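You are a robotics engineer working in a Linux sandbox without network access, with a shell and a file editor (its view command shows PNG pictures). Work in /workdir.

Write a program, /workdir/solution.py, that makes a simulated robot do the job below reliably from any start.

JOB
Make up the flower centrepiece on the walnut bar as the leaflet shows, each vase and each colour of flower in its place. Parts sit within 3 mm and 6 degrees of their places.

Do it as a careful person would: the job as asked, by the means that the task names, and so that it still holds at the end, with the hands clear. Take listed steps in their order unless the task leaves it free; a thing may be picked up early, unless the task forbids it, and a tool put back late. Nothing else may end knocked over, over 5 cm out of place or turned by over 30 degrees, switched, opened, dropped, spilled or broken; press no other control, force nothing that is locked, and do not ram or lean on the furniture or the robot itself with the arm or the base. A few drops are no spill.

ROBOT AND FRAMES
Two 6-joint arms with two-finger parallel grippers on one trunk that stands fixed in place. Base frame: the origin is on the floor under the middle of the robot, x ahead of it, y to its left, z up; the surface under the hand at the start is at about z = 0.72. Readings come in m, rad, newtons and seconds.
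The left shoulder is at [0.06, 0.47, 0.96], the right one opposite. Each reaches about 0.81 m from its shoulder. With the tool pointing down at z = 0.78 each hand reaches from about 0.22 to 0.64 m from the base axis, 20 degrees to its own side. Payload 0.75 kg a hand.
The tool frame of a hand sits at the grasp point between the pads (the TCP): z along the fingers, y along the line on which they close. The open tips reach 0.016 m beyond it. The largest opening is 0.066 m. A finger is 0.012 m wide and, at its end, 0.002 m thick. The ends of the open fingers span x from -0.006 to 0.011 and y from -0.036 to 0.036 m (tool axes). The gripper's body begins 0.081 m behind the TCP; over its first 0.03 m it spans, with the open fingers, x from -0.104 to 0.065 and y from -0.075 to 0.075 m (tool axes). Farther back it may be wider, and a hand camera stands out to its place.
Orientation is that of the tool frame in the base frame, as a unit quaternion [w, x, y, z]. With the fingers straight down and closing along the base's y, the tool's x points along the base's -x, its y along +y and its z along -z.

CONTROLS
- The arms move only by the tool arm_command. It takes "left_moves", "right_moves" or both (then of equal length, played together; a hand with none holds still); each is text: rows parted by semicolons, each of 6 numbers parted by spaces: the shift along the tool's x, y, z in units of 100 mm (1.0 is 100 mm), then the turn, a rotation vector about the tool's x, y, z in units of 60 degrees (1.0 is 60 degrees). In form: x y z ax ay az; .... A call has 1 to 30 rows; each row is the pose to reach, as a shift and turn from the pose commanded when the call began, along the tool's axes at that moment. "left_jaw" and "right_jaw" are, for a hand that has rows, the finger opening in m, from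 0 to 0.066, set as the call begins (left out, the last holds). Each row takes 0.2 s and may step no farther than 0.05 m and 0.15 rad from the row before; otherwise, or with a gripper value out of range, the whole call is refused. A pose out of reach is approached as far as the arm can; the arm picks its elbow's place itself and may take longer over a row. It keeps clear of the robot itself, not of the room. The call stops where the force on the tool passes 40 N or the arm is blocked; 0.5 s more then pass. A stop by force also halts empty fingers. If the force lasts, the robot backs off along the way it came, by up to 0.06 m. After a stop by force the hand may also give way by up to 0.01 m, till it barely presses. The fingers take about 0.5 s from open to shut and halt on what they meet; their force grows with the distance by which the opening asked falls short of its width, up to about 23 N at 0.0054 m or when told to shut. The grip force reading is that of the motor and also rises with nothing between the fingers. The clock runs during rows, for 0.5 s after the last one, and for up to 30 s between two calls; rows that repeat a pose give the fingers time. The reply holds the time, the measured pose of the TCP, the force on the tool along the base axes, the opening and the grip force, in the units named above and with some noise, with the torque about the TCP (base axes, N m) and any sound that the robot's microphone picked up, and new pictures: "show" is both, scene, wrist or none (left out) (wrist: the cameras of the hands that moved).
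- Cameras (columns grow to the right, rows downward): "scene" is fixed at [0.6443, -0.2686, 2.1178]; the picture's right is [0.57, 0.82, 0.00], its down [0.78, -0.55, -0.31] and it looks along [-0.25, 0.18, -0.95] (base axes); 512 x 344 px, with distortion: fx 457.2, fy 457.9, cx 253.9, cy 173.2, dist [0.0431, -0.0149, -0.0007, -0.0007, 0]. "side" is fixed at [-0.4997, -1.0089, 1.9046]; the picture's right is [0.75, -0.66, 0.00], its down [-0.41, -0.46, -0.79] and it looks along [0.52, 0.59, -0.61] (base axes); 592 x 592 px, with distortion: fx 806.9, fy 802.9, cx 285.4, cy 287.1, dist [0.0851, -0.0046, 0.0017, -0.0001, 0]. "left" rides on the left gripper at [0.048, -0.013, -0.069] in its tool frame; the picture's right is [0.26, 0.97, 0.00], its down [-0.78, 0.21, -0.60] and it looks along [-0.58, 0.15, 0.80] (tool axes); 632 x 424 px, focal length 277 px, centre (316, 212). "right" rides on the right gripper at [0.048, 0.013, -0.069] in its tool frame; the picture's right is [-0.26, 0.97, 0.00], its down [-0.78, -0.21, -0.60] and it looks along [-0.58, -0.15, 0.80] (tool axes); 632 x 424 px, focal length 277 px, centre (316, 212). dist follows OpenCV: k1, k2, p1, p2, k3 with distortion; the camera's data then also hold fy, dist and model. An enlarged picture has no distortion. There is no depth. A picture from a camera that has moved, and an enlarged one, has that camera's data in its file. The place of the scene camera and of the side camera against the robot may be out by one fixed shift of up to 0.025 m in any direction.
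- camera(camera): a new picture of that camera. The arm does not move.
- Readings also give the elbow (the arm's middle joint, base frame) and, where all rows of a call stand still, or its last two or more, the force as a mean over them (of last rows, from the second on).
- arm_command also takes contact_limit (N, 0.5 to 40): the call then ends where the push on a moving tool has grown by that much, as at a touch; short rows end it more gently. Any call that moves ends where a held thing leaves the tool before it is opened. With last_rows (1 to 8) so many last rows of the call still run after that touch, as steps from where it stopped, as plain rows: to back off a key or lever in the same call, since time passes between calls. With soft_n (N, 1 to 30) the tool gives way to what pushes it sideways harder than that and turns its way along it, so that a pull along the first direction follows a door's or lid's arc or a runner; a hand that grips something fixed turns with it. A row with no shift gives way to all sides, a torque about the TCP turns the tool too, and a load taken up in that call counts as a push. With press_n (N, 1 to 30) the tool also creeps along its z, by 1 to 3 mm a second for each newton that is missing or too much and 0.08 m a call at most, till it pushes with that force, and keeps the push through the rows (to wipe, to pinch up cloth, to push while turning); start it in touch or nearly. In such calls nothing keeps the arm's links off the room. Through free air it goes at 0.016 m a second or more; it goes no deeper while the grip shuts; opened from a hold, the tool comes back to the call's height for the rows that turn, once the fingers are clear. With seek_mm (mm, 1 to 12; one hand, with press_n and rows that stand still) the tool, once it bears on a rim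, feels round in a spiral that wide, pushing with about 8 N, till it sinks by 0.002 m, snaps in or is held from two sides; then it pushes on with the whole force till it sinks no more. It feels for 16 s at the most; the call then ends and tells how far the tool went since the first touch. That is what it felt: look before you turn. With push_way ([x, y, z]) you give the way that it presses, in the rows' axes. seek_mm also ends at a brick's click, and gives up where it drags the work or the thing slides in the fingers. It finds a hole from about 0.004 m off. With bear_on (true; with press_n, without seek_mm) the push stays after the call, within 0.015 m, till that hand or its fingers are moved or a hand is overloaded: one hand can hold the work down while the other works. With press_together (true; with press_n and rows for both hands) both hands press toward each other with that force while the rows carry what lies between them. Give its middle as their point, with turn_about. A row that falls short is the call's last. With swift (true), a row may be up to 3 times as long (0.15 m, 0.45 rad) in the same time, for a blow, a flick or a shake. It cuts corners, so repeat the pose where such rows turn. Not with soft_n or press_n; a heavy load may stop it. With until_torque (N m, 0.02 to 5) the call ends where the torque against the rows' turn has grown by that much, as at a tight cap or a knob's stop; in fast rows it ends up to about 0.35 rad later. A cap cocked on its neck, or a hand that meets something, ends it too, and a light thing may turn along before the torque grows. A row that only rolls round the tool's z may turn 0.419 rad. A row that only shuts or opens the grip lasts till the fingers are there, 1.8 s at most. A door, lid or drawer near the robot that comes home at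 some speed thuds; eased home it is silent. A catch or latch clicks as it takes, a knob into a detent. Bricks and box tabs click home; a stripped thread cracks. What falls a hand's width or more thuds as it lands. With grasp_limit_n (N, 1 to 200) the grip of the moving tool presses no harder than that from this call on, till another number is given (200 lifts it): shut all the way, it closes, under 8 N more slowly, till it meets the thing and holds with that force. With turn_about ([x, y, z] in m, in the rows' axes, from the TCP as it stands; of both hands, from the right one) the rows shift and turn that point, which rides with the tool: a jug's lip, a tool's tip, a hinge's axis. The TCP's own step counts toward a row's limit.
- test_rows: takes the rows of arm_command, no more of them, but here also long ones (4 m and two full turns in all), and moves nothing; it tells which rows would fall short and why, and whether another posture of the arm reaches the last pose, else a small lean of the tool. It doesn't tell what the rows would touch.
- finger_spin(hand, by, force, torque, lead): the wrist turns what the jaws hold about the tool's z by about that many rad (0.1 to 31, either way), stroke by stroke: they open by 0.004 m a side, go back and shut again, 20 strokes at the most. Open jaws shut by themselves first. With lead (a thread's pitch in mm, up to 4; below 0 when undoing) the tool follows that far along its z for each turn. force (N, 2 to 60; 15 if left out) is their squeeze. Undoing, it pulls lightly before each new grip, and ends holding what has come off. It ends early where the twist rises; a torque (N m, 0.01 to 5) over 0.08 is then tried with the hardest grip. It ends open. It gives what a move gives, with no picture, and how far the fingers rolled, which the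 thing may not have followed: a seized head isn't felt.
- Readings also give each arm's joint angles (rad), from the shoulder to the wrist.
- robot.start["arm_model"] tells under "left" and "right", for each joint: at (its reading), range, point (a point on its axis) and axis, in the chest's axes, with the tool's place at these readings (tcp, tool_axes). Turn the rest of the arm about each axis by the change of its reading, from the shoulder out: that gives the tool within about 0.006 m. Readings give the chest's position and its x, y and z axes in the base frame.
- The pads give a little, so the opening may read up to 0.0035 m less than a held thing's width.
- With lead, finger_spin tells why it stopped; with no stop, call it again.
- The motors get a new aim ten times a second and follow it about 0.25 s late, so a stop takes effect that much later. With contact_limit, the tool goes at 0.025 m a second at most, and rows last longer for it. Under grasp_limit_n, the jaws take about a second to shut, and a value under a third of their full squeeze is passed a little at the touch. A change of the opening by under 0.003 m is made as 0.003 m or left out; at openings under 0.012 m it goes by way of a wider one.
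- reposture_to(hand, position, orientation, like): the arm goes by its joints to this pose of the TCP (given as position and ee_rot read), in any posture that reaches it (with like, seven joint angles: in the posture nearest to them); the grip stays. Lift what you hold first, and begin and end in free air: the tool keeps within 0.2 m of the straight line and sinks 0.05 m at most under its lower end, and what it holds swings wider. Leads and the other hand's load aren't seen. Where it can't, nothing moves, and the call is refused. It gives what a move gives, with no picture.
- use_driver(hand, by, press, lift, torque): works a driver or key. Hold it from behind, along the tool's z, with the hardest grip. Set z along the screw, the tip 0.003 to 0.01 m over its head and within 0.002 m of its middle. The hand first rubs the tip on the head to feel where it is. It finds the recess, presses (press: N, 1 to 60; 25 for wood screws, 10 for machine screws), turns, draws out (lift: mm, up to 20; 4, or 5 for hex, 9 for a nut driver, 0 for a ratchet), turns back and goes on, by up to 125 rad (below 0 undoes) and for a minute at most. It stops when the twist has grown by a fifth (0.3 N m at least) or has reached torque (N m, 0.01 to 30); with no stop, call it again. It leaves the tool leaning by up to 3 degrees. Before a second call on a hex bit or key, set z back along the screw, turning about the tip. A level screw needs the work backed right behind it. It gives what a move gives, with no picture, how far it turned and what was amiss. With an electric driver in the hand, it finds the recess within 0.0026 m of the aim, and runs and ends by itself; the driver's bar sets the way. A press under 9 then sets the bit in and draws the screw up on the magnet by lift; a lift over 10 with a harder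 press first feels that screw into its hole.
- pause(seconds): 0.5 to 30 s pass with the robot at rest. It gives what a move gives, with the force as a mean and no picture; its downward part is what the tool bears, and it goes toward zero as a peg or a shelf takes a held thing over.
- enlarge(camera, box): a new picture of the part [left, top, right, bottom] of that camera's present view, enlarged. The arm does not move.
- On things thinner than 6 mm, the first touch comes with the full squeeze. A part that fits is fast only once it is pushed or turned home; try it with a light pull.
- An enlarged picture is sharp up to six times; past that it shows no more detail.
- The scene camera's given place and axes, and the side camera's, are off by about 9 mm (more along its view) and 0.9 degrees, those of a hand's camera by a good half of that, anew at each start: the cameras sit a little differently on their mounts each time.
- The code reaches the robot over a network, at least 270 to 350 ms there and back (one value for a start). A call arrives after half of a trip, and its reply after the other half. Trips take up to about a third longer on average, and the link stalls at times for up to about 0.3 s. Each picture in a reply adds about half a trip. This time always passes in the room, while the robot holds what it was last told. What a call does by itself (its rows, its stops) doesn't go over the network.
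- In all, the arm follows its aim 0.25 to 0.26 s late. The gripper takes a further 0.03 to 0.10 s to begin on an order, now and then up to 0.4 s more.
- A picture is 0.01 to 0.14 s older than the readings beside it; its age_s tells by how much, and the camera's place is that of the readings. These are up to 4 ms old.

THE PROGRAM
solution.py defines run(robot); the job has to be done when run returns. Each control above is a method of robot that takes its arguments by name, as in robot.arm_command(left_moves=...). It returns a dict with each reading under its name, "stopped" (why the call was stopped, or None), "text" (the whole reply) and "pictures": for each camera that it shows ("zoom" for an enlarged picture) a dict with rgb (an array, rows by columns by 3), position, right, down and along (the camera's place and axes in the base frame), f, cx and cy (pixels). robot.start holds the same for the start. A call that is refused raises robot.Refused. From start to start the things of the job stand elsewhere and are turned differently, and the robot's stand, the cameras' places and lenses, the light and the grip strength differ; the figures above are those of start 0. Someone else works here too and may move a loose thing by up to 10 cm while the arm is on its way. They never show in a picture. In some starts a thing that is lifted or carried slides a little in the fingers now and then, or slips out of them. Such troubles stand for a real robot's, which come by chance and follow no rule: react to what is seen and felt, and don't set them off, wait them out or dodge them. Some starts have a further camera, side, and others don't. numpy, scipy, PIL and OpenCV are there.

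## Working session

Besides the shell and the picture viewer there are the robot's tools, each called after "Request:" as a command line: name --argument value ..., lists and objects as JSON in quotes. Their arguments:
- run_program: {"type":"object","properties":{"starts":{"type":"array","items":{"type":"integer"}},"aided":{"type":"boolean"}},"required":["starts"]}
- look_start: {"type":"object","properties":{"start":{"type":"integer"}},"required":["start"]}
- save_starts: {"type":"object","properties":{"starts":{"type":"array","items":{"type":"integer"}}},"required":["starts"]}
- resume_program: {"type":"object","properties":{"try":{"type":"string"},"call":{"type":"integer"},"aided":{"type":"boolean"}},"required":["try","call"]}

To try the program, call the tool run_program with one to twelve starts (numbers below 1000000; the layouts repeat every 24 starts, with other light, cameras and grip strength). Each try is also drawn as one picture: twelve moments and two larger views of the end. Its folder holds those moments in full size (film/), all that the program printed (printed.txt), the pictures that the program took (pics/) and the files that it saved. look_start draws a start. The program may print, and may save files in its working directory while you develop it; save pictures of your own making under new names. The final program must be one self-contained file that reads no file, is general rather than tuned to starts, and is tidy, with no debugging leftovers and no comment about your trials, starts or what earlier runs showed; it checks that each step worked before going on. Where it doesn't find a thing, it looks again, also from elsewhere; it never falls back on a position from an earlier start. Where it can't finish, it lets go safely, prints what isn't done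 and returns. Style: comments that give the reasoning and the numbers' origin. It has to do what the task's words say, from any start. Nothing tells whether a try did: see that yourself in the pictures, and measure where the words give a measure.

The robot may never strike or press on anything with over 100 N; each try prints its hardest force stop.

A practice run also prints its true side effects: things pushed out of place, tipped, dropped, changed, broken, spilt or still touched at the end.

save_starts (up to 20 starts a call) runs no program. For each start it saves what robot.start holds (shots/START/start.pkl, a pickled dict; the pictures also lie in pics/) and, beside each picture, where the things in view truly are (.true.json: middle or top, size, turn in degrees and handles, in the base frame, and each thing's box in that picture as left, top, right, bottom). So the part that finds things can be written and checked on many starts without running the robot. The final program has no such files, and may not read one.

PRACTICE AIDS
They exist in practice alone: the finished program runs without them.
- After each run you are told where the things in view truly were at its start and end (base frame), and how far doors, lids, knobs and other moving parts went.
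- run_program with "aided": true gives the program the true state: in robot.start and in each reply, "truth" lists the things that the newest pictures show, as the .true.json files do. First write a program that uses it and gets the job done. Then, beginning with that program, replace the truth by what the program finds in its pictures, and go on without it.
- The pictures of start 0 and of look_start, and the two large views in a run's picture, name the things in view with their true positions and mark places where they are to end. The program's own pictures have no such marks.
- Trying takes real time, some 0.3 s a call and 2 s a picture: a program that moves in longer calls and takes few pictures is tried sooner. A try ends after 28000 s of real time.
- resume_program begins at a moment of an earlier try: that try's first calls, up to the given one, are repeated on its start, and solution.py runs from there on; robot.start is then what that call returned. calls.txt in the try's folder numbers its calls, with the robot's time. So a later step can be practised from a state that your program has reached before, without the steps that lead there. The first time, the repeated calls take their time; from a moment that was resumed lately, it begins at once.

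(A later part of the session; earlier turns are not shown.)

```bash
cd /workdir && ls && wc -l src/* && cat build.py
```

```text
build.py
dev.py
ex
harness.py
mont.py
pics
runs
shots
solution.py
src
start0
stats.py
v
   83 src/a_head.py
  266 src/b_arm.py
  189 src/c_view.py
  112 src/d_things.py
  181 src/e_parts.py
   90 src/f_calib.py
  170 src/g_survey.py
  127 src/h_plan.py
  180 src/i_table.py
  264 src/j_skills.py
  232 src/k_job.py
 1894 total
import glob,sys,re
src=''.join(open(f).read() for f in sorted(glob.glob('/workdir/src/[a-y]_*.py')))
mode=sys.argv[1] if len(sys.argv)>1 else 'dev'
if mode=='final':
    src=''.join(l for l in src.splitlines(True) if not l.rstrip().endswith('#DBG'))
else:
    if len(sys.argv)>2: src+=open(sys.argv[2]).read()
    src+=open('/workdir/harness.py').read()
compile(src,'solution.py','exec')
open('/workdir/solution.py','w').write(src); print(len(src.splitlines()),'lines')
```

```bash
cd /workdir && cat src/a_head.py src/b_arm.py
```

```text
"""Make up the flower centrepiece on the walnut bar.

The leaflet's steps, in order: three tall vases, four short vases, three candle cups, three
tealights, then the red, the yellow and the white flowers.

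The sockets leave half a millimetre of play, far less than the error of the arms' readings, so
the program first calibrates both arms and all cameras on the bar, whose shape is known.  Parts
are found by the scene camera, measured again by the hand that takes them, and watched from the
side by the other hand while they go in.  All lengths are in metres, all angles in radians.
"""
import collections
import copy
import itertools

import cv2
import numpy as np
from scipy.spatial.transform import Rotation

UP = np.array([0.0, 0.0, 1.0])
TABLE = 0.72  # the calibration ties the world frame to the table top at this height


class Setback(Exception):
    """A step did not work out; the job looks at the table again and makes a new plan."""


class Replan(Exception):
    """The held part does not lie in the fingers as the plan assumed."""


def unit(v):
    return v / np.maximum(np.linalg.norm(v, axis=-1, keepdims=True), 1e-12)


def norm(v):
    return np.linalg.norm(v, axis=-1)


def turn(axis, angle):
    """Rotation matrices about coordinate axis 0, 1 or 2, for one angle or an array of them."""
    angle = np.asarray(angle, float)
    i, j = (axis + 1) % 3, (axis + 2) % 3
    m = np.zeros(angle.shape + (3, 3))
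    m[..., axis, axis] = 1
    m[..., i, i] = m[..., j, j] = np.cos(angle)
    m[..., j, i] = np.sin(angle)
    m[..., i, j] = -m[..., j, i]
    return m


def from_rotvec(v):
    return cv2.Rodrigues(np.asarray(v, float))[0]


def to_rotvec(m):
    return Rotation.from_matrix(m).as_rotvec()


def frame_about(axis):
    """A right-handed frame whose z is the given axis; the identity for an upright one."""
    swing = np.cross(UP, axis)
    if norm(swing) < 1e-9:
        return np.eye(3) if axis[2] > 0 else turn(0, np.pi)
    return from_rotvec(unit(swing) * np.arctan2(norm(swing), axis[2]))


def angle_between(a, b):
    return np.arccos(np.clip(np.sum(unit(a) * unit(b), -1), -1, 1))


def tool_axes(heading, pitch):
    """Fingers down, then raised by pitch toward the heading; the hand's camera is underneath."""
    return turn(2, heading) @ turn(1, np.pi - np.asarray(pitch))


def grid(*axes):
    """All combinations of the given values, one to a row."""
    return np.stack(np.meshgrid(*axes, indexing="ij"), -1).reshape(-1, len(axes))


def ring(count):
    a = (np.arange(count) + 0.3) * 2 * np.pi / count
    return np.stack([np.cos(a), np.sin(a), 0 * a], 1)


# ---------------------------------------------------------------------------------- the arms

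# Link lengths as robot.start["arm_model"] gives them; the upper arm is cranked by 0.05955.
UPPER, CRANK = np.hypot(0.3, 0.05955), np.arctan2(0.05955, 0.3)
FOREARM, HAND = 0.3, 0.19974
# The joint ranges used: inside the arm's own, and away from the two singular postures
# (elbow stretched at CRANK, wrist straight at 0), where the controller would swing.
JOINT_LOW = np.array([-2.0, -1.5, 0.42, -2.9, 0.18, -2.9])
JOINT_HIGH = np.array([2.0, 1.17, 2.95, 2.9, 2.08, 2.9])
# A soft joint comes to rest off its aim: it sags under the weight beyond it, and friction holds it
# anywhere within a band.  Fitted to the readings, each as a fixed part and a part per metre of lever.
SAG = np.array([[0, 0.0006, 0.0041, 0, 0, 0], [0, 0.0347, 0.016, 0.1035, 0.0735, 0]])
HALF_BAND = np.array([[0.0049, 0.0026, 0, 0.0027, 0.0016, 0.0059], [0, 0.0193, 0.026, 0, 0.0317, 0]])
JAW_MAX = 0.066
# Spread expected of: six joint zeros, the shoulder's place, the camera's place and its aim.
CALIBRATION_SPREAD = np.array([0.012] * 3 + [0.05] * 3 + [0.004] * 3 + [0.006] * 3 + [0.01] * 3)


def links(q):
    """Elbow, wrist and TCP (from the shoulder) and the tool's axes, for one or many postures."""
    waist = turn(2, q[..., 0])
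    elbow = (waist @ turn(1, q[..., 1] + CRANK))[..., 2] * UPPER
    forearm = waist @ turn(1, q[..., 1] + q[..., 2])
    wrist = elbow + forearm[..., 2] * FOREARM
    axes = forearm @ turn(2, q[..., 3]) @ turn(1, q[..., 4]) @ turn(2, q[..., 5])
    return elbow, wrist, wrist + axes[..., 2] * HAND, axes


def reach_to(wrist):
    """The first three joints that put the wrist there, elbow up; stretched if it is too far."""
    out = np.hypot(wrist[..., 0], wrist[..., 1])
    cos = np.clip((np.sum(wrist ** 2, -1) - UPPER ** 2 - FOREARM ** 2) / (2 * UPPER * FOREARM), -1, 1)
    bend = np.arccos(cos)
    lean = np.arctan2(out, wrist[..., 2]) - np.arctan2(FOREARM * np.sin(bend), UPPER + FOREARM * cos)
    return np.stack([np.arctan2(wrist[..., 1], wrist[..., 0]), lean - CRANK, bend + CRANK], -1)


def levers(q):
    """The lever that the weight has on each joint in one posture."""
    elbow, wrist, tcp, _ = links(q)
    hand = 0.45 * wrist + 0.55 * tcp
    out = turn(2, q[0])[:, 0]
    rolled = turn(2, q[0]) @ turn(1, q[1] + q[2]) @ turn(2, q[3])
    twist = np.cross(UP, hand - wrist) @ rolled
    return np.array([0, (elbow + wrist + hand) @ out / 2, (hand + 0.6 * wrist - 1.6 * elbow) @ out / 1.3,
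                     twist[2], twist[1], 0])


class Arm:
    """One arm.  Poses and postures here are true ones: the readings plus the calibration."""

    def __init__(self, robot, side):
        self.robot, self.side = robot, side
        model = robot.start["arm_model"][side]
        self.mount = np.add(robot.start["chest position"], model["point"][1])
        self.out = 1 if side == "left" else -1  # the sign of y on this arm's side
        self.mirror = np.array([-self.out, 1, 1, -self.out, 1, -self.out], float)
        self.calibration = np.zeros(15)
        self.held = None  # the part in the fingers
        self.grasp = None  # how it lies there
        self.read(robot.start)
        self.jaw = JAW_MAX
        self.aim = self.joints.copy()  # the joint readings last commanded
        self.aim_known = False
        self.lead = np.zeros(6)  # where the aim lies in each joint's band: -1 to 1
        self.trim = np.zeros((6, 2))  # what has been learned of each joint's sag and band
        self.doubt = np.tile(np.diag([0.004, 0.002]) ** 2, (6, 1, 1))  # and its covariance

    def read(self, reply):
        """Take in the readings.  The joint angles are coarse, so the pose reading refines them."""
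        w, x, y, z = reply[self.side + "_ee_rot"]
        axes = Rotation.from_quat([x, y, z, w]).as_matrix()
        q = np.array(reply[self.side + "_joint angles"])[[0, 1, 3, 4, 5, 6]] * self.mirror
        _, _, tcp, turned = links(q + np.vstack([np.zeros(6), 1e-5 * np.eye(6)]))
        # Errors in units of the readings' steadiness: 0.1 mm, 0.7 mrad, and 0.6 mrad a joint.
        error = np.hstack([(tcp + self.mount - reply[self.side + "_position"]) / 1e-4,
                           to_rotvec(turned @ axes.T) / 7e-4])
        slope = (error[1:] - error[0]).T / 1e-5
        self.joints = q - np.linalg.solve(slope.T @ slope + np.eye(6) / 6e-4 ** 2, slope.T @ error[0])
        self.width = reply[self.side + "_grip_width"]

    @property
    def shoulder(self):
        return self.mount + self.calibration[6:9]

    @property
    def q(self):
        return self.joints + self.calibration[:6]

    def pose(self, q=None):
        _, _, tcp, axes = links(self.q if q is None else q)
        return tcp + self.shoulder, axes

    def hold(self, part):
        """Note how the part lies in the fingers."""
        tcp, axes = self.pose()
        self.held, self.grasp.foot, self.grasp.axis = part, (part.foot - tcp) @ axes, part.axis @ axes

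    def carried(self):
        """The held part, brought up to date with the hand's pose."""
        tcp, axes = self.pose()
        self.held.foot, self.held.axis = tcp + axes @ self.grasp.foot, axes @ self.grasp.axis
        return self.held

    def solve(self, tcp, axes):
        """The posture for a pose (or for arrays of poses), with the wrist bent the usual way."""
        first = reach_to(tcp - axes[..., 2] * HAND - self.shoulder)
        m = np.swapaxes(turn(2, first[..., 0]) @ turn(1, first[..., 1] + first[..., 2]), -1, -2) @ axes
        last = [np.arctan2(m[..., 1, 2], m[..., 0, 2]), np.arccos(np.clip(m[..., 2, 2], -1, 1)),
                np.arctan2(m[..., 2, 1], -m[..., 2, 0])]
        return np.concatenate([first, np.stack(last, -1)], -1)

    def room(self, q):
        """How far the posture is inside the ranges used; below zero it is not to be taken."""
        q = q - self.calibration[:6]
        return np.minimum(q - JOINT_LOW, JOINT_HIGH - q).min(-1)

    def settle_at(self, q):
        """Go to a posture by the one absolute command, after which the aim is known exactly."""
        self.aim = q - self.calibration[:6]
        _, _, tcp, axes = links(self.aim)
        x, y, z, w = Rotation.from_matrix(axes).as_quat()
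        self.read(self.robot.reposture_to(
            hand=self.side, position=(tcp + self.mount).tolist(), orientation=[w, x, y, z],
            like=np.insert(self.aim * self.mirror, 2, 0.0).tolist()))
        self.lead, self.aim_known = np.zeros(6), True

    def send(self, aims, jaw=None, **options):
        """Command joint readings, one to a row; steps too long for a row are split."""
        rows = [self.aim]
        for aim in aims:
            _, _, tcp, axes = links(np.array([rows[-1], aim]))
            count = int(max(norm(tcp[1] - tcp[0]) / 0.042, norm(to_rotvec(axes[0].T @ axes[1])) / 0.125,
                            abs(aim - rows[-1]).max() / 0.2)) + 1
            rows += list(np.linspace(rows[-1], aim, count + 1)[1:])
        if jaw is not None:
            self.jaw = float(np.clip(jaw, 0, JAW_MAX))
            options[self.side + "_jaw"] = self.jaw
        for first in range(1, len(rows), 30):
            _, _, tcp, axes = links(np.array(rows[first - 1:first + 30]))
            moves = np.hstack([(tcp[1:] - tcp[0]) @ axes[0] / 0.1,
                               to_rotvec(axes[0].T @ axes[1:]) / (np.pi / 3)])
            options[self.side + "_moves"] = ";".join(" ".join("%.6f" % v for v in row) for row in moves)
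            reply = self.robot.arm_command(**options)
            self.read(reply)
            self.aim = rows[min(first + 29, len(rows) - 1)]
            if reply["stopped"] or "out of reach" in reply["text"]:
                note("STOP", self.side, reply["text"].splitlines()[-1])  #DBG
                # A stop makes the measured pose the commanded one; a row that fell short leaves
                # the aim where the arm was last able to go.
                self.lead, self.aim_known = np.zeros(6), False
                self.aim = self.joints - (0 if reply["stopped"] else self.give(self.q))
                raise Setback("the %s arm stopped: %s" % (self.side, reply["stopped"] or "out of reach"))
        return reply

    def give(self, q):
        """By how much the readings will differ from the aim in this posture, with the present lead."""
        lever = levers(q)
        band = HALF_BAND[0] + HALF_BAND[1] * abs(lever) + self.trim[:, 1]
        return SAG[0] + SAG[1] * lever + self.trim[:, 0] - self.lead * band

    def follow(self, path, free=True, **options):
        """Follow postures.  A joint that has to move is led by its friction; one that has not is
        aimed at the middle of its band, where nothing shakes it loose."""
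        start = last = self.q
        self.lead, aims = np.zeros(6), []
        for q in path:
            moves = abs(q - last) > 0.0007
            self.lead = np.where(moves, np.sign(q - last), self.lead)
            last = np.where(moves, q, last)
            aims.append(q - self.calibration[:6] - self.give(q))
        reply = self.send(aims, **options)
        self.doubt += np.diag([0.0008, 0.0004]) ** 2 + np.diag([0.008, 0.002]) ** 2 * min(norm(last - start), 1)
        if free:  # nothing was touched, so the miss tells of the joints that moved (a Kalman step)
            seen = np.stack([abs(self.lead), -self.lead], 1)
            spread = np.einsum("jab,jb->ja", self.doubt, seen)
            gain = spread / (np.sum(spread * seen, 1, keepdims=True) + 0.0018 ** 2)
            self.trim += gain * np.clip(self.q - path[-1], -0.02, 0.02)[:, None]
            self.trim = np.clip(self.trim, [-0.04, -0.003], [0.04, 0.004])
            self.trim[0, 0] = 0  # the waist's axis is upright
            self.doubt -= gain[:, :, None] * spread[:, None]
        return reply

    def line(self, tcp, axes, step):
        """Postures along the straight line from the present pose, slowing down at its end."""
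        here, turned = self.pose()
        swing = to_rotvec(turned.T @ axes)
        count = int(max(norm(tcp - here), 0.2 * norm(swing)) / step) + 1
        share = np.r_[np.arange(1, count) / count, 1 - 0.3 / count, 1] if count > 1 else np.ones(1)
        path = self.solve(here + share[:, None] * (tcp - here),
                          turned @ Rotation.from_rotvec(share[:, None] * swing).as_matrix())
        if self.room(path[-1]) < -0.16 or abs(np.diff(np.vstack([self.q, path]), axis=0)).max() > 0.7:
            raise Setback("the %s arm cannot follow the line" % self.side)
        return list(path)

    def glide(self, tcp, axes, step=0.008, **options):
        return self.follow(self.line(tcp, axes, step), **options)

    def shifted(self, point, shifts, joints=(1, 1, 1)):
        """Postures that shift a point of the tool (given in its axes) a little, by the chosen ones
        of waist, shoulder and elbow alone.  Every joint moves in small jumps, so the fewer the better."""
        tcp, axes = self.pose(self.q + 1e-4 * np.eye(4, 6, -1))
        places = tcp + axes @ point
        slope = (places[1:] - places[0]).T / 1e-4 * joints
        steps = np.linalg.solve(slope.T @ slope + 0.0005 * np.eye(3), slope.T @ np.transpose(shifts)).T
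        return list(self.q + np.pad(steps, ((0, 0), (0, 3))))

    def home_in(self, tcp, axes, within=0.001, point=np.zeros(3), tries=10):
        """Bring a point of the tool to where it lies at this pose; tells whether that worked.

        within is the miss allowed: one number, or three for outward, sideways and upward.
        """
        goal = tcp + axes @ point
        for left in range(tries, -1, -1):
            here, turned = self.pose()
            miss = goal - here - turned @ point
            off = abs(miss @ turn(2, self.q[0])) > within
            aimed = norm(to_rotvec(turned.T @ axes)) < (0.016 if 2 * left > tries else 0.03)
            if left == 0 or aimed and not off.any():
                return not off.any()
            in_plane = off[0] | off[2]
            self.follow(self.shifted(point, [miss], (off[1], in_plane, in_plane)) if aimed else [self.solve(tcp, axes)])

    def look(self, point=None, size=None):
        """A picture from rest; enlarged to show that much around a point, if one is given."""
        if point is None:
            reply = self.robot.arm_command(**{self.side + "_moves": "0 0 0 0 0 0", "show": "wrist"})
            self.read(reply)
            self.view = View(reply["pictures"][self.side], self)
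            return self.view
        self.read(self.robot.pause(seconds=0.5))
        self.view.joints = self.joints
        box = self.view.at(*self.view.placed(self.calibration)).box_around(point, size)
        return View(self.robot.enlarge(camera=self.side, box=box)["pictures"]["zoom"], self)

    def set_jaw(self, width, **options):
        """Open or shut on the spot; four rows cover the fingers' delay and travel."""
        return self.send([self.aim] * 4, jaw=width, **options)

    def swing(self, start, goal, rise=0.0, count=24):
        """Postures for a long move: the wrist sweeps round the shoulder, with a hump of rise."""
        share = np.linspace(0, 1, count + 1)[1:]
        share = (share ** 2 * (3 - 2 * share))[:, None]
        path = start + share * (goal - start)
        _, wrist, _, _ = links(np.array([start, goal]))
        ends = np.stack([np.hypot(wrist[:, 0], wrist[:, 1]), wrist[:, 2]], 1)
        out, height = (ends[0] + share * (ends[1] - ends[0])).T
        height = height + rise * np.sqrt(np.sin(np.pi * share[:, 0]).clip(0))
        out = np.minimum(out, np.sqrt(np.maximum(max(0.595, norm(wrist).max()) ** 2 - height ** 2, 0.01)))
        path[:, :3] = reach_to(np.stack([out * np.cos(path[:, 0]), out * np.sin(path[:, 0]), height], 1))
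        return path

    def raised(self, q, height):
        """Postures from q straight up to that height of the TCP, drawn in where the reach ends."""
        tcp, axes = self.pose(q)
        lifts = np.linspace(0, max(height - tcp[2], 0), int(max(height - tcp[2], 0) / 0.02) + 2)
        wrist = tcp + lifts[:, None] * UP - axes[:, 2] * HAND - self.shoulder
        most = np.sqrt(max(0.598, norm(wrist[0])) ** 2 - wrist[:, 2] ** 2)
        wrist[:, :2] *= np.minimum(most / norm(wrist[:, :2]), 1)[:, None]
        return self.solve(wrist + axes[:, 2] * HAND + self.shoulder, np.broadcast_to(axes, (len(lifts), 3, 3)))

    def parked(self):
        """Folded beside the shoulder, out of the scene camera's way and the other arm's."""
        return self.solve(self.mount + [0.17, 0.02 * self.out, 0.14], tool_axes(0.1 * self.out, 0.1))
```

```bash
cd /workdir && cat src/c_view.py src/d_things.py src/e_parts.py
```

```text
# --------------------------------------------------------------------- pictures and edge fits

# Which side of an edge is the lighter is judged mostly by blue, of which the olive stems have
# less than anything behind them, even the green block.
LIGHTER = np.array([0.15, 0.15, 0.95], np.float32)


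class View:
    """A picture with its camera.  For a hand's camera, arm and joints tell where it was."""

    def __init__(self, picture, arm=None):
        self.rgb = np.asarray(picture["rgb"])
        self.eye = np.array(picture["position"], float)
        u, _, vt = np.linalg.svd(np.array([picture["right"], picture["down"], picture["along"]]).T)
        self.axes = u @ vt
        self.focal = np.array([picture["f"], picture.get("fy", picture["f"])], float)
        self.centre = np.array([picture["cx"], picture["cy"]]) - 0.5  # pixel centres are whole
        self.lens = picture.get("dist")
        self.smooth = cv2.GaussianBlur(self.rgb.astype(np.float32), (0, 0), 0.7)
        self.arm = arm
        if arm:
            self.joints, self.width = arm.joints.copy(), arm.width
            _, _, tcp, axes = links(self.joints)
            self.on_tool = axes.T @ (self.eye - tcp - arm.mount), axes.T @ self.axes
            self.eye, self.axes = self.placed(arm.calibration)

    def placed(self, calibration):
        _, _, tcp, axes = links(self.joints + calibration[:6])
        eye = self.arm.mount + calibration[6:9] + tcp + axes @ (self.on_tool[0] + calibration[9:12])
        return eye, axes @ from_rotvec(calibration[12:]) @ self.on_tool[1]

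    def at(self, eye, axes):
        other = copy.copy(self)
        other.eye, other.axes = eye, axes
        return other

    def nudged(self, x):
        return self.at(self.eye + x[:3], from_rotvec(x[3:6]) @ self.axes)

    def project(self, points):
        d = (points - self.eye) @ self.axes
        p = d[..., :2] / np.maximum(d[..., 2:], 1e-3)
        if self.lens is not None:
            k1, k2, p1, p2 = self.lens[:4]
            r2 = np.minimum(np.sum(p ** 2, -1, keepdims=True), 2.0)
            p = p * (1 + k1 * r2 + k2 * r2 ** 2 + 2 * (p @ [p2, p1])[..., None]) + r2 * [p2, p1]
        return p * self.focal + self.centre

    def inside(self, pixels, border=3):
        return np.all((pixels > border) & (pixels < np.array(self.rgb.shape[1::-1]) - 1 - border), -1)

    def scale(self, point):
        """Pixels to a metre at that point."""
        return self.focal[0] / max((point - self.eye) @ self.axes[:, 2], 0.03)

    def box_around(self, point, size):
        """The part of the picture that shows a ball of that size; at most six times enlarged."""
        whole = np.array(self.rgb.shape[1::-1])
        half = whole / 2 * np.clip(size * self.scale(point) / whole[1], 1 / 6, 1)
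        middle = np.clip(self.project(point), half, whole - half)
        return np.round(np.r_[middle - half, middle + half]).astype(int).tolist()

    def plan(self, xs, ys, z, image=None):
        """The picture as seen from above on the level z; rows run along xs, columns along ys."""
        pixels = self.project(grid(xs, ys, [z])).reshape(len(xs), len(ys), 2)
        return sample(self.smooth if image is None else image, pixels), self.inside(pixels, 1)


def sample(image, pixels):
    """Interpolated values at an array of pixels of any shape."""
    flat = pixels.reshape(-1, 2).astype(np.float32)
    padded = np.vstack([flat, np.zeros((-len(flat) % 1024, 2), np.float32)]).reshape(-1, 1024, 2)
    values = cv2.remap(image, padded, None, cv2.INTER_LINEAR, borderMode=cv2.BORDER_REPLICATE)
    return values.reshape((-1,) + image.shape[2:])[:len(flat)].reshape(pixels.shape[:-1] + image.shape[2:])


class Outline:
    """Points on a thing's edges.  At each: the edge's direction, the way out of the thing,
    whether the picture gets lighter (+1) or darker (-1) that way or either (0), and whether
    the edge faces the camera."""

    def __init__(self, pieces):
        columns = zip(*[(p, np.broadcast_to(t, p.shape), np.broadcast_to(o, p.shape),
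                         np.broadcast_to(s, len(p)), np.broadcast_to(f, len(p))) for p, t, o, s, f in pieces])
        self.points, self.along, self.out, self.step, self.facing = map(np.concatenate, columns)

    def in_picture(self, view):
        pixels = view.project(self.points)
        across = unit((view.project(self.points + 1e-4 * self.along) - pixels)[:, ::-1] * [1, -1])
        outward = np.sum((view.project(self.points + 1e-4 * self.out) - pixels) * across, 1)
        return pixels, across * np.where(outward < 0, -1, 1)[:, None]


def find_edges(view, pixels, across, step, reach):
    """The best colour edge within reach pixels of each point, and whether there is one."""
    s = np.arange(-reach - 1.5, reach + 1.51, 0.5)
    line = pixels[:, None] + across[:, None] * s[:, None]
    side = across[:, None, ::-1] * [1, -1]
    profile = np.mean([sample(view.smooth, line + k * side) for k in (-1.5, 0, 1.5)], 0)
    change = profile[:, 2:] - profile[:, :-2]
    strength = norm(change) * (step[:, None] * (change @ LIGHTER) >= 0)
    left, middle, right = strength[:, :-2], strength[:, 1:-1], strength[:, 2:]
    s = s[2:-2]
    score = np.sqrt(middle) * (middle > left) * (middle >= right) * np.exp(-0.5 * (s / reach) ** 2)
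    best = (np.arange(len(pixels)), score.argmax(1))
    a, b, c = left[best], middle[best], right[best]
    shift = s[best[1]] + np.clip(0.25 * (a - c) / np.minimum(a - 2 * b + c, -1e-6), -0.5, 0.5)
    return pixels + across * shift[:, None], (score[best] > 0) & (b > 2.5)  # grain stays below 2.5


class Sight:
    """One thing in one picture, as a function of the unknowns with the given indices.

    model(x) gives the view and the thing; hidden(points) tells which points are covered.
    """

    def __init__(self, model, unknowns, hidden=None):
        self.model, self.unknowns, self.hidden = model, list(unknowns), hidden
        self.seen = None

    def match(self, x, reach):
        view, thing = self.model(x)
        outline = thing.outline(view.eye)
        pixels, across = outline.in_picture(view)
        if self.seen is None or self.hidden is None:
            self.seen = ~self.hidden(outline.points) if self.hidden else np.ones(len(pixels), bool)
        self.shown = self.seen & outline.facing & view.inside(pixels)
        edges, found = find_edges(view, pixels, across, outline.step, reach)
        self.used = self.shown & found
        self.edges, self.across = edges[self.used], across[self.used]

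    def misses(self, x):
        view, thing = self.model(x)
        return np.sum((view.project(thing.outline(view.eye).points[self.used]) - self.edges) * self.across, 1)

    def agreement(self, x):
        """How many of the points in sight have an edge within a pixel, and how many there are."""
        return int(np.sum(abs(self.misses(x)) < 1.0)), int(self.shown.sum())


def fit(sights, x, spread, reaches=(6, 4, 3, 2, 2), mean=0.0):
    """Pull outlines onto the pictures' edges (robust Gauss-Newton, with a prior about mean).

    Neighbouring points share their errors, so each counts as if good to only one pixel.
    Returns the unknowns and their covariance.
    """
    x, spread = np.array(x, float), np.asarray(spread, float)
    for reach in reaches:
        linear = []
        for sight in sights:
            if reach:
                sight.match(x, reach)
            miss = sight.misses(x)
            slope = np.zeros((len(miss), len(x)))
            for i in sight.unknowns:
                slope[:, i] = (sight.misses(x + 1e-5 * (np.arange(len(x)) == i)) - miss) / 1e-5
            linear.append((miss, slope))
        miss, slope = map(np.concatenate, zip(*linear))
        step = np.zeros(len(x))
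        for softness in (0.5, 0.35, 0.25, 0.25):
            weight = 1 / (1 + ((miss + slope @ step) / (softness * (reach or 2))) ** 2)
            information = slope.T @ (slope * weight[:, None]) + np.diag(spread ** -2)
            step = -np.linalg.solve(information, slope.T @ (weight * miss) + (x - mean) / spread ** 2)
        x += step
    return x, np.linalg.inv(information)


def edge_directions(view, blur):
    """At each pixel the direction of the edge there, of length 1 at a clear edge and 0 where there
    is none: first with its angle doubled, so that light on dark is the same as dark on light, then
    pointing to the lighter side."""
    picture = np.log(cv2.GaussianBlur(view.smooth, (0, 0), blur) + 20)
    gx, gy = (cv2.Sobel(picture, cv2.CV_32F, *order) / 8 for order in ((1, 0), (0, 1)))
    size = np.sum(gx ** 2 + gy ** 2, -1) + (0.015 / blur) ** 2
    return np.dstack([np.sum(gx ** 2 - gy ** 2, -1) / size, np.sum(2 * gx * gy, -1) / size,
                      gx @ LIGHTER / np.sqrt(size), gy @ LIGHTER / np.sqrt(size)])


def edge_scores(view, directions, outline, keep, shifts):
    """For each shift of an outline, how many of the points to keep lie along an edge."""
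    keep = keep & outline.facing
    if not keep.any():
        return np.zeros(len(shifts))
    (x, y), step = outline.in_picture(view)[1][keep].T, outline.step[keep]
    wanted = np.stack([(x ** 2 - y ** 2) * (step == 0), 2 * x * y * (step == 0), x * step, y * step], 1)
    pixels = view.project(outline.points[keep] + shifts[:, None])
    return np.sum(np.sum(sample(directions, pixels) * wanted, -1) * view.inside(pixels), 1)


# ---------------------------------------------------------------------------------- the things

# The bar, measured in enlarged pictures.  Its x runs from the leaflet's left to its right, its
# y away from the robot: seven vase sockets at the back, three cup sockets in front.
BAR_HALF = np.array([0.185, 0.060, 0.015])
BAR_TOP = TABLE + 0.030
SOCKETS = np.array([[0.052 * k, 0.028, 0] for k in range(-3, 4)] + [[0.104 * k, -0.026, 0] for k in (-1, 0, 1)])
SOCKET_RADII = [0.0134] * 7 + [0.0234] * 3


def box_distance(points, middle, axes, half):
    d = abs((points - middle) @ axes) - half
    return norm(np.maximum(d, 0)) + np.minimum(d.max(-1), 0)


class Bar:
    def __init__(self, x, y, yaw):
        self.place = np.array([x, y, yaw], float)
        self.axes = turn(2, yaw)
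        self.top = np.array([x, y, BAR_TOP])
        self.filled = ()  # sockets with a part in them, whose rims say nothing

    def moved(self, x):
        other = Bar(*(self.place + x))
        other.filled = self.filled
        return other

    def socket(self, index):
        return self.top + self.axes @ SOCKETS[index]

    def outline(self, eye):
        pieces = []
        for index, radius in enumerate(SOCKET_RADII):
            out = ring(28 if index < 7 else 40) @ self.axes.T
            pieces.append((self.socket(index) + radius * out, out[:, [1, 0, 2]] * [-1, 1, 0], out,
                           1, index not in self.filled))
        for i, count in ((0, 22), (1, 64)):
            along = self.axes[:, 1 - i]
            run = np.linspace(-0.96, 0.96, count)[:, None] * BAR_HALF[1 - i] * along
            for out in (self.axes[:, i], -self.axes[:, i]):
                middle = self.top + BAR_HALF[i] * out
                # Where the side is in view the edge lies between two faces of walnut;
                # elsewhere the lighter table begins there.
                pieces.append((middle + run, along, out, int((eye - middle) @ out < 0), True))
        return Outline(pieces)

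    def distance(self, points):
        return box_distance(points, self.top - BAR_HALF[2] * UP, self.axes, BAR_HALF)

    def probes(self, gap):
        """Pairs of points astride the edges, the first of each on the lighter side."""
        outline = self.outline(self.top + UP)
        keep = np.repeat([i not in self.filled for i in range(11)], [28] * 7 + [40] * 3 + [172])
        points, out = outline.points[keep][::2], outline.out[keep][::2]
        return points + gap * out, points - gap * out


def lightness(view, blur):
    return np.log(cv2.GaussianBlur(view.rgb[..., 1].astype(np.float32), (0, 0), blur) + 10)


def spot_bar(view, filled=()):
    """Search the whole table for the bar: dark sockets in a slab that is darker than the table."""
    xs, ys = np.arange(0.15, 0.95, 0.002), np.arange(-0.6, 0.6, 0.002)
    picture, _ = view.plan(xs, ys, BAR_TOP, lightness(view, 0.7))
    slopes = [cv2.Sobel(picture, cv2.CV_32F, *order) / 8 for order in ((0, 1), (1, 0))]
    size = np.hypot(*slopes) + 0.03  # edges count by their direction, hardly by their contrast
    best = (-1.0, None)
    for yaw in np.radians(np.arange(-130, -49, 2)):
        bar = Bar(0, 0, yaw)
        outline = bar.outline(UP * 2)
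        keep = outline.facing & np.repeat([i not in filled for i in range(11)], [28] * 7 + [40] * 3 + [172])
        cells = np.round(outline.points[keep, :2] / 0.002).astype(int) + 100
        score = 0
        for i in (0, 1):
            kernel = np.zeros((201, 201), np.float32)
            np.add.at(kernel, tuple(cells.T), outline.out[keep, i] / keep.sum())
            score = score + cv2.filter2D(slopes[i] / size, -1, kernel, borderType=cv2.BORDER_CONSTANT)
        row, column = np.unravel_index(score.argmax(), score.shape)
        if score.max() > best[0]:
            best = (score.max(), Bar(xs[row], ys[column], yaw))
    note("spot_bar", best[0], best[1].place)  #DBG
    best[1].filled = filled
    return best[1] if best[0] > 0.25 else None


def first_aim(view, bar, hidden):
    """A rough camera correction for an uncalibrated hand: slide the bar's pattern over the picture.

    The range covers 6 degrees of wrist error together with the scene camera's 35 mm.
    """
    picture = lightness(view, 1.5)
    light, dark = bar.probes(0.004)
    shifts = grid(*[np.arange(-72, 73, 3)] * 2)[:, None]
    open_air = (~hidden).astype(np.float32)
    best = (-np.inf,)
    for rise, roll in grid([-0.03, -0.015, 0, 0.015, 0.03], np.radians(np.arange(-8, 9, 2))):
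        trial = view.nudged(np.r_[0, 0, rise, 0, 0, roll])
        a, b = trial.project(light) + shifts, trial.project(dark) + shifts
        contrast = np.clip(sample(picture, a) - sample(picture, b), -0.25, 0.25)
        score = np.sum(contrast * sample(open_air, b) * view.inside(b), 1)
        if score.max() > best[0]:
            best = (score.max(), trial.project(dark) + shifts[score.argmax()])
    x, keep = np.zeros(6), view.inside(best[1])
    for _ in range(4):
        trials = [view.nudged(x + d).project(dark[keep]).ravel() for d in np.vstack([np.zeros(6), 1e-5 * np.eye(6)])]
        slope = (np.array(trials[1:]) - trials[0]).T / 1e-5
        hold = np.diag([1e5] * 3 + [1e3] * 3)
        x += np.linalg.solve(slope.T @ slope + hold, slope.T @ (best[1][keep].ravel() - trials[0]) - hold @ x)
    return x


# Each kind of part as fitted to pictures from two sides: its radius, its height, the radius of
# its mouth, and the height of the chamfer round its foot.
SHAPES = {"tall": (0.013, 0.105, 0.009, 0.0), "short": (0.013, 0.075, 0.009, 0.0),
          "cup": (0.023, 0.0347, 0.0202, 0.0017), "tealight": (0.0191, 0.0162, 0.0, 0.0),
          "flower": (0.002, 0.134, 0.0, 0.0)}
HEAD_RADIUS, HEAD_HEIGHT = 0.021, 0.014
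HEART_RADIUS, HEART_HEIGHT = 0.0057, 0.130
BLOCK_TOP, BLOCK_FLOOR = TABLE + 0.040, TABLE + 0.008  # the flowers' block and the bottom of its holes


def cylinder_distance(points, foot, axis, radius, low, high):
    along = (points - foot) @ axis
    out = np.sqrt(np.maximum(np.sum((points - foot) ** 2, -1) - along ** 2, 0)) - radius
    beyond = np.maximum(low - along, along - high)
    return np.hypot(np.maximum(out, 0), np.maximum(beyond, 0)) + np.minimum(np.maximum(out, beyond), 0)


class Part:
    """A vase, cup, tealight or flower: a cylinder from its foot along its axis."""

    def __init__(self, kind, foot, axis=UP, colour=None):
        self.kind, self.colour, self.name = kind, colour, object()
        self.foot, self.axis = np.array(foot, float), np.array(axis, float)
        self.radius, self.height, self.mouth, self.chamfer = SHAPES[kind]
        self.sunk = 0.0  # how much of its lower end is out of sight in a hole
        self.place = None  # the socket that it stands in or over, once it is put there
        self.seated = False  # whether it was seen to sit there as it should

    @property
    def top(self):
        return self.foot + self.height * self.axis

    @property
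    def middle(self):
        return self.foot + self.height / 2 * self.axis

    def way_out(self):
        """The shift that takes it out of its hole, or off what it lies on."""
        return (self.sunk + 0.013) * (self.axis if self.sunk else UP)

    def at(self, foot, axis):
        other = copy.copy(self)
        other.foot, other.axis = foot, axis
        return other

    def tipped(self, angles, height):
        """Tipped by two small angles about the point at that height of its axis."""
        axis = unit(self.axis + frame_about(self.axis)[:, :2] @ angles)
        return self.at(self.foot + (self.axis - axis) * height, axis)

    def moved(self, x):
        """Shifted by x[:3], and tipped about its middle by x[3:5]."""
        return self.at(self.foot + x[:3], self.axis).tipped(x[3:5], self.height / 2)

    def distance(self, points):
        d = cylinder_distance(points, self.foot, self.axis, self.radius, 0, self.height)
        if self.kind == "flower":
            d = np.minimum(d, cylinder_distance(points, self.foot, self.axis, HEAD_RADIUS,
                                                self.height - HEAD_HEIGHT, self.height))
        return d

    def outline(self, eye):
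        flower = self.kind == "flower"
        offset = eye - self.foot
        rise = offset @ self.axis
        toward = unit(offset - rise * self.axis)
        side, away = np.cross(self.axis, toward), max(offset @ toward, 1e-4)
        cos, above = min(self.radius / away, 1.0), (rise - self.height) / away
        heights = np.arange(0.003, self.height - (0.019 if flower else 0.002), 0.002)
        shown = (heights > self.sunk + 0.002) & (cos < 0.7)
        if flower:
            shown &= self.height - HEAD_HEIGHT - heights > above * HEAD_RADIUS
        pieces = []
        for sign in (1, -1):
            out = cos * toward + sign * np.sqrt(1 - cos ** 2) * side
            pieces.append((self.foot + self.radius * out + heights[:, None] * self.axis, self.axis, out, int(flower), shown))
        if flower:  # the stem's round end, and the heart, a ball flattened to 0.68
            for height, radius, flat, count in ((self.radius, self.radius, 1.0, 12), (HEART_HEIGHT, HEART_RADIUS, 0.68, 44)):
                squash = np.eye(3) + (flat - 1) * np.outer(self.axis, self.axis)
                up = unit(np.cross(np.linalg.solve(squash, offset - height * self.axis), side))
                out = ring(count) @ np.array([side, up, 0 * up])
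                along = ring(count) @ np.array([up, -side, 0 * up]) @ squash
                if flat == 1:
                    shown = (out @ up < 0) & (self.sunk == 0)
                else:  # from low down the petals cover its lower half
                    shown = (above > 0.6) | (above > 0.15) & (out @ up > 0.3)
                pieces.append((self.foot + height * self.axis + radius * out @ squash, along, out, int(flat == 1), shown))
            return Outline(pieces)
        out = ring(int(self.radius / 0.0004)) @ np.array([toward, side, self.axis])
        along, near = np.cross(self.axis, out), out @ toward > cos + 0.15
        pieces.append((self.foot + self.radius * out + self.chamfer * self.axis, along, out,
                       0, (near | (rise < 0)) & (self.sunk == 0)))
        wax = self.kind == "tealight" and above > 0.2  # only there the near half of the top shows
        pieces.append((self.top + (self.radius - 0.0002) * out - 0.0002 * self.axis, along, out,
                       0, ~near | wax if above > 0 else near))
        if self.mouth:
            pieces.append((self.top + self.mouth * out, along, out, 0, above > 0.3))
        return Outline(pieces)


class Box:
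    def __init__(self, middle, axes, half):
        self.middle, self.axes, self.half = np.array(middle), axes, np.array(half)

    def distance(self, points):
        return box_distance(points, self.middle, self.axes, self.half)


# The gripper behind its fingers, in tool axes (middle, half size), measured in the other hand's
# pictures: the fingers' rail, the camera, the bracket on the other side, and the wrist.
HAND_BOXES = [([0.0025, 0, -0.087], [0.0225, 0.075, 0.019]), ([0.050, 0, -0.083], [0.015, 0.027, 0.020]),
              ([-0.06, 0, -0.112], [0.06, 0.025, 0.026]), ([0, 0, -0.17], [0.035, 0.04, 0.065])]
FINGER_TIP = 0.016


def finger_section(back):
    """Half the width and the thickness of a finger, that far back from its tip."""
    return np.minimum(0.006 + 0.38 * back, 0.031), np.minimum(0.002 + 0.39 * back, 0.026)


class Hand:
    """A gripper as something that stands in the way."""

    def __init__(self, tcp, axes, width, own_camera=False):
        self.tcp, self.axes, self.width = tcp, axes, width
        self.boxes = [] if own_camera else HAND_BOXES

    def distance(self, points):
        p = (points - self.tcp) @ self.axes
        back, y = FINGER_TIP - p[..., 2], abs(p[..., 1]) - self.width / 2
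        half, thick = finger_section(back)
        d = np.max([-back, back - 0.084, -y, 0.93 * (y - thick), 0.93 * (abs(p[..., 0]) - half)], 0)
        for middle, size in self.boxes:
            d = np.minimum(d, box_distance(p, middle, np.eye(3), size))
        return d


def hand_points(width):
    """Points over the gripper's surface in tool axes, closest together near the finger tips."""
    points = []
    for back in (0, 0.004, 0.008, 0.013, 0.019, 0.026, 0.034, 0.043, 0.053, 0.063, 0.073, 0.083):
        half, thick = finger_section(back)
        section = grid(np.linspace(-half, half, 3 if back < 0.02 else 5), [width / 2, width / 2 + thick],
                       [FINGER_TIP - back])
        points += [section, section * [1, -1, 1]]
    for middle, size in HAND_BOXES:
        cells = grid(*[np.linspace(-1, 1, int(2 * s / 0.02) + 2) for s in size])
        points.append(middle + cells[abs(cells).max(1) == 1] * size)
    return np.vstack(points)


def nearest(solids, points):
    return np.min([solid.distance(points) for solid in solids], 0)


def shadow(eye, solids, margin=0.002):
    """A test for points that the solids hide from the eye."""
    def hidden(points):
        ray, middle = eye - points, points.mean(0)
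        steps = np.minimum(np.arange(0.002, 0.45, 0.004), norm(ray)[:, None] - 0.02)
        probes = points[:, None] + unit(ray)[:, None] * steps[..., None]
        line, spread = np.linspace(middle, eye, 40), norm(points - middle).max() + 0.012
        near = [solid for solid in solids if solid.distance(line).min() < spread]
        return nearest(near, probes).min(1) < margin if near else np.zeros(len(points), bool)
    return hidden


def finger_mask(view, margin):
    """The pixels of a hand's picture that its own fingers cover."""
    mask = np.zeros(view.rgb.shape[:2], np.uint8)
    tcp, axes = view.arm.pose(view.joints + view.arm.calibration[:6])
    for sign in (1, -1):
        points = hand_points(view.width)[:200]
        points = tcp + points[(points[:, 1] * sign > 0) & (points[:, 2] > -0.06)] @ axes.T
        pixels = view.project(points[(points - view.eye) @ view.axes[:, 2] > 0.004])
        hull = cv2.convexHull(np.clip(pixels, -5000, 5000).astype(np.int32))
        cv2.fillConvexPoly(mask, hull, 1)
        cv2.polylines(mask, [hull], True, 1, 2 * margin)
    return mask > 0
```

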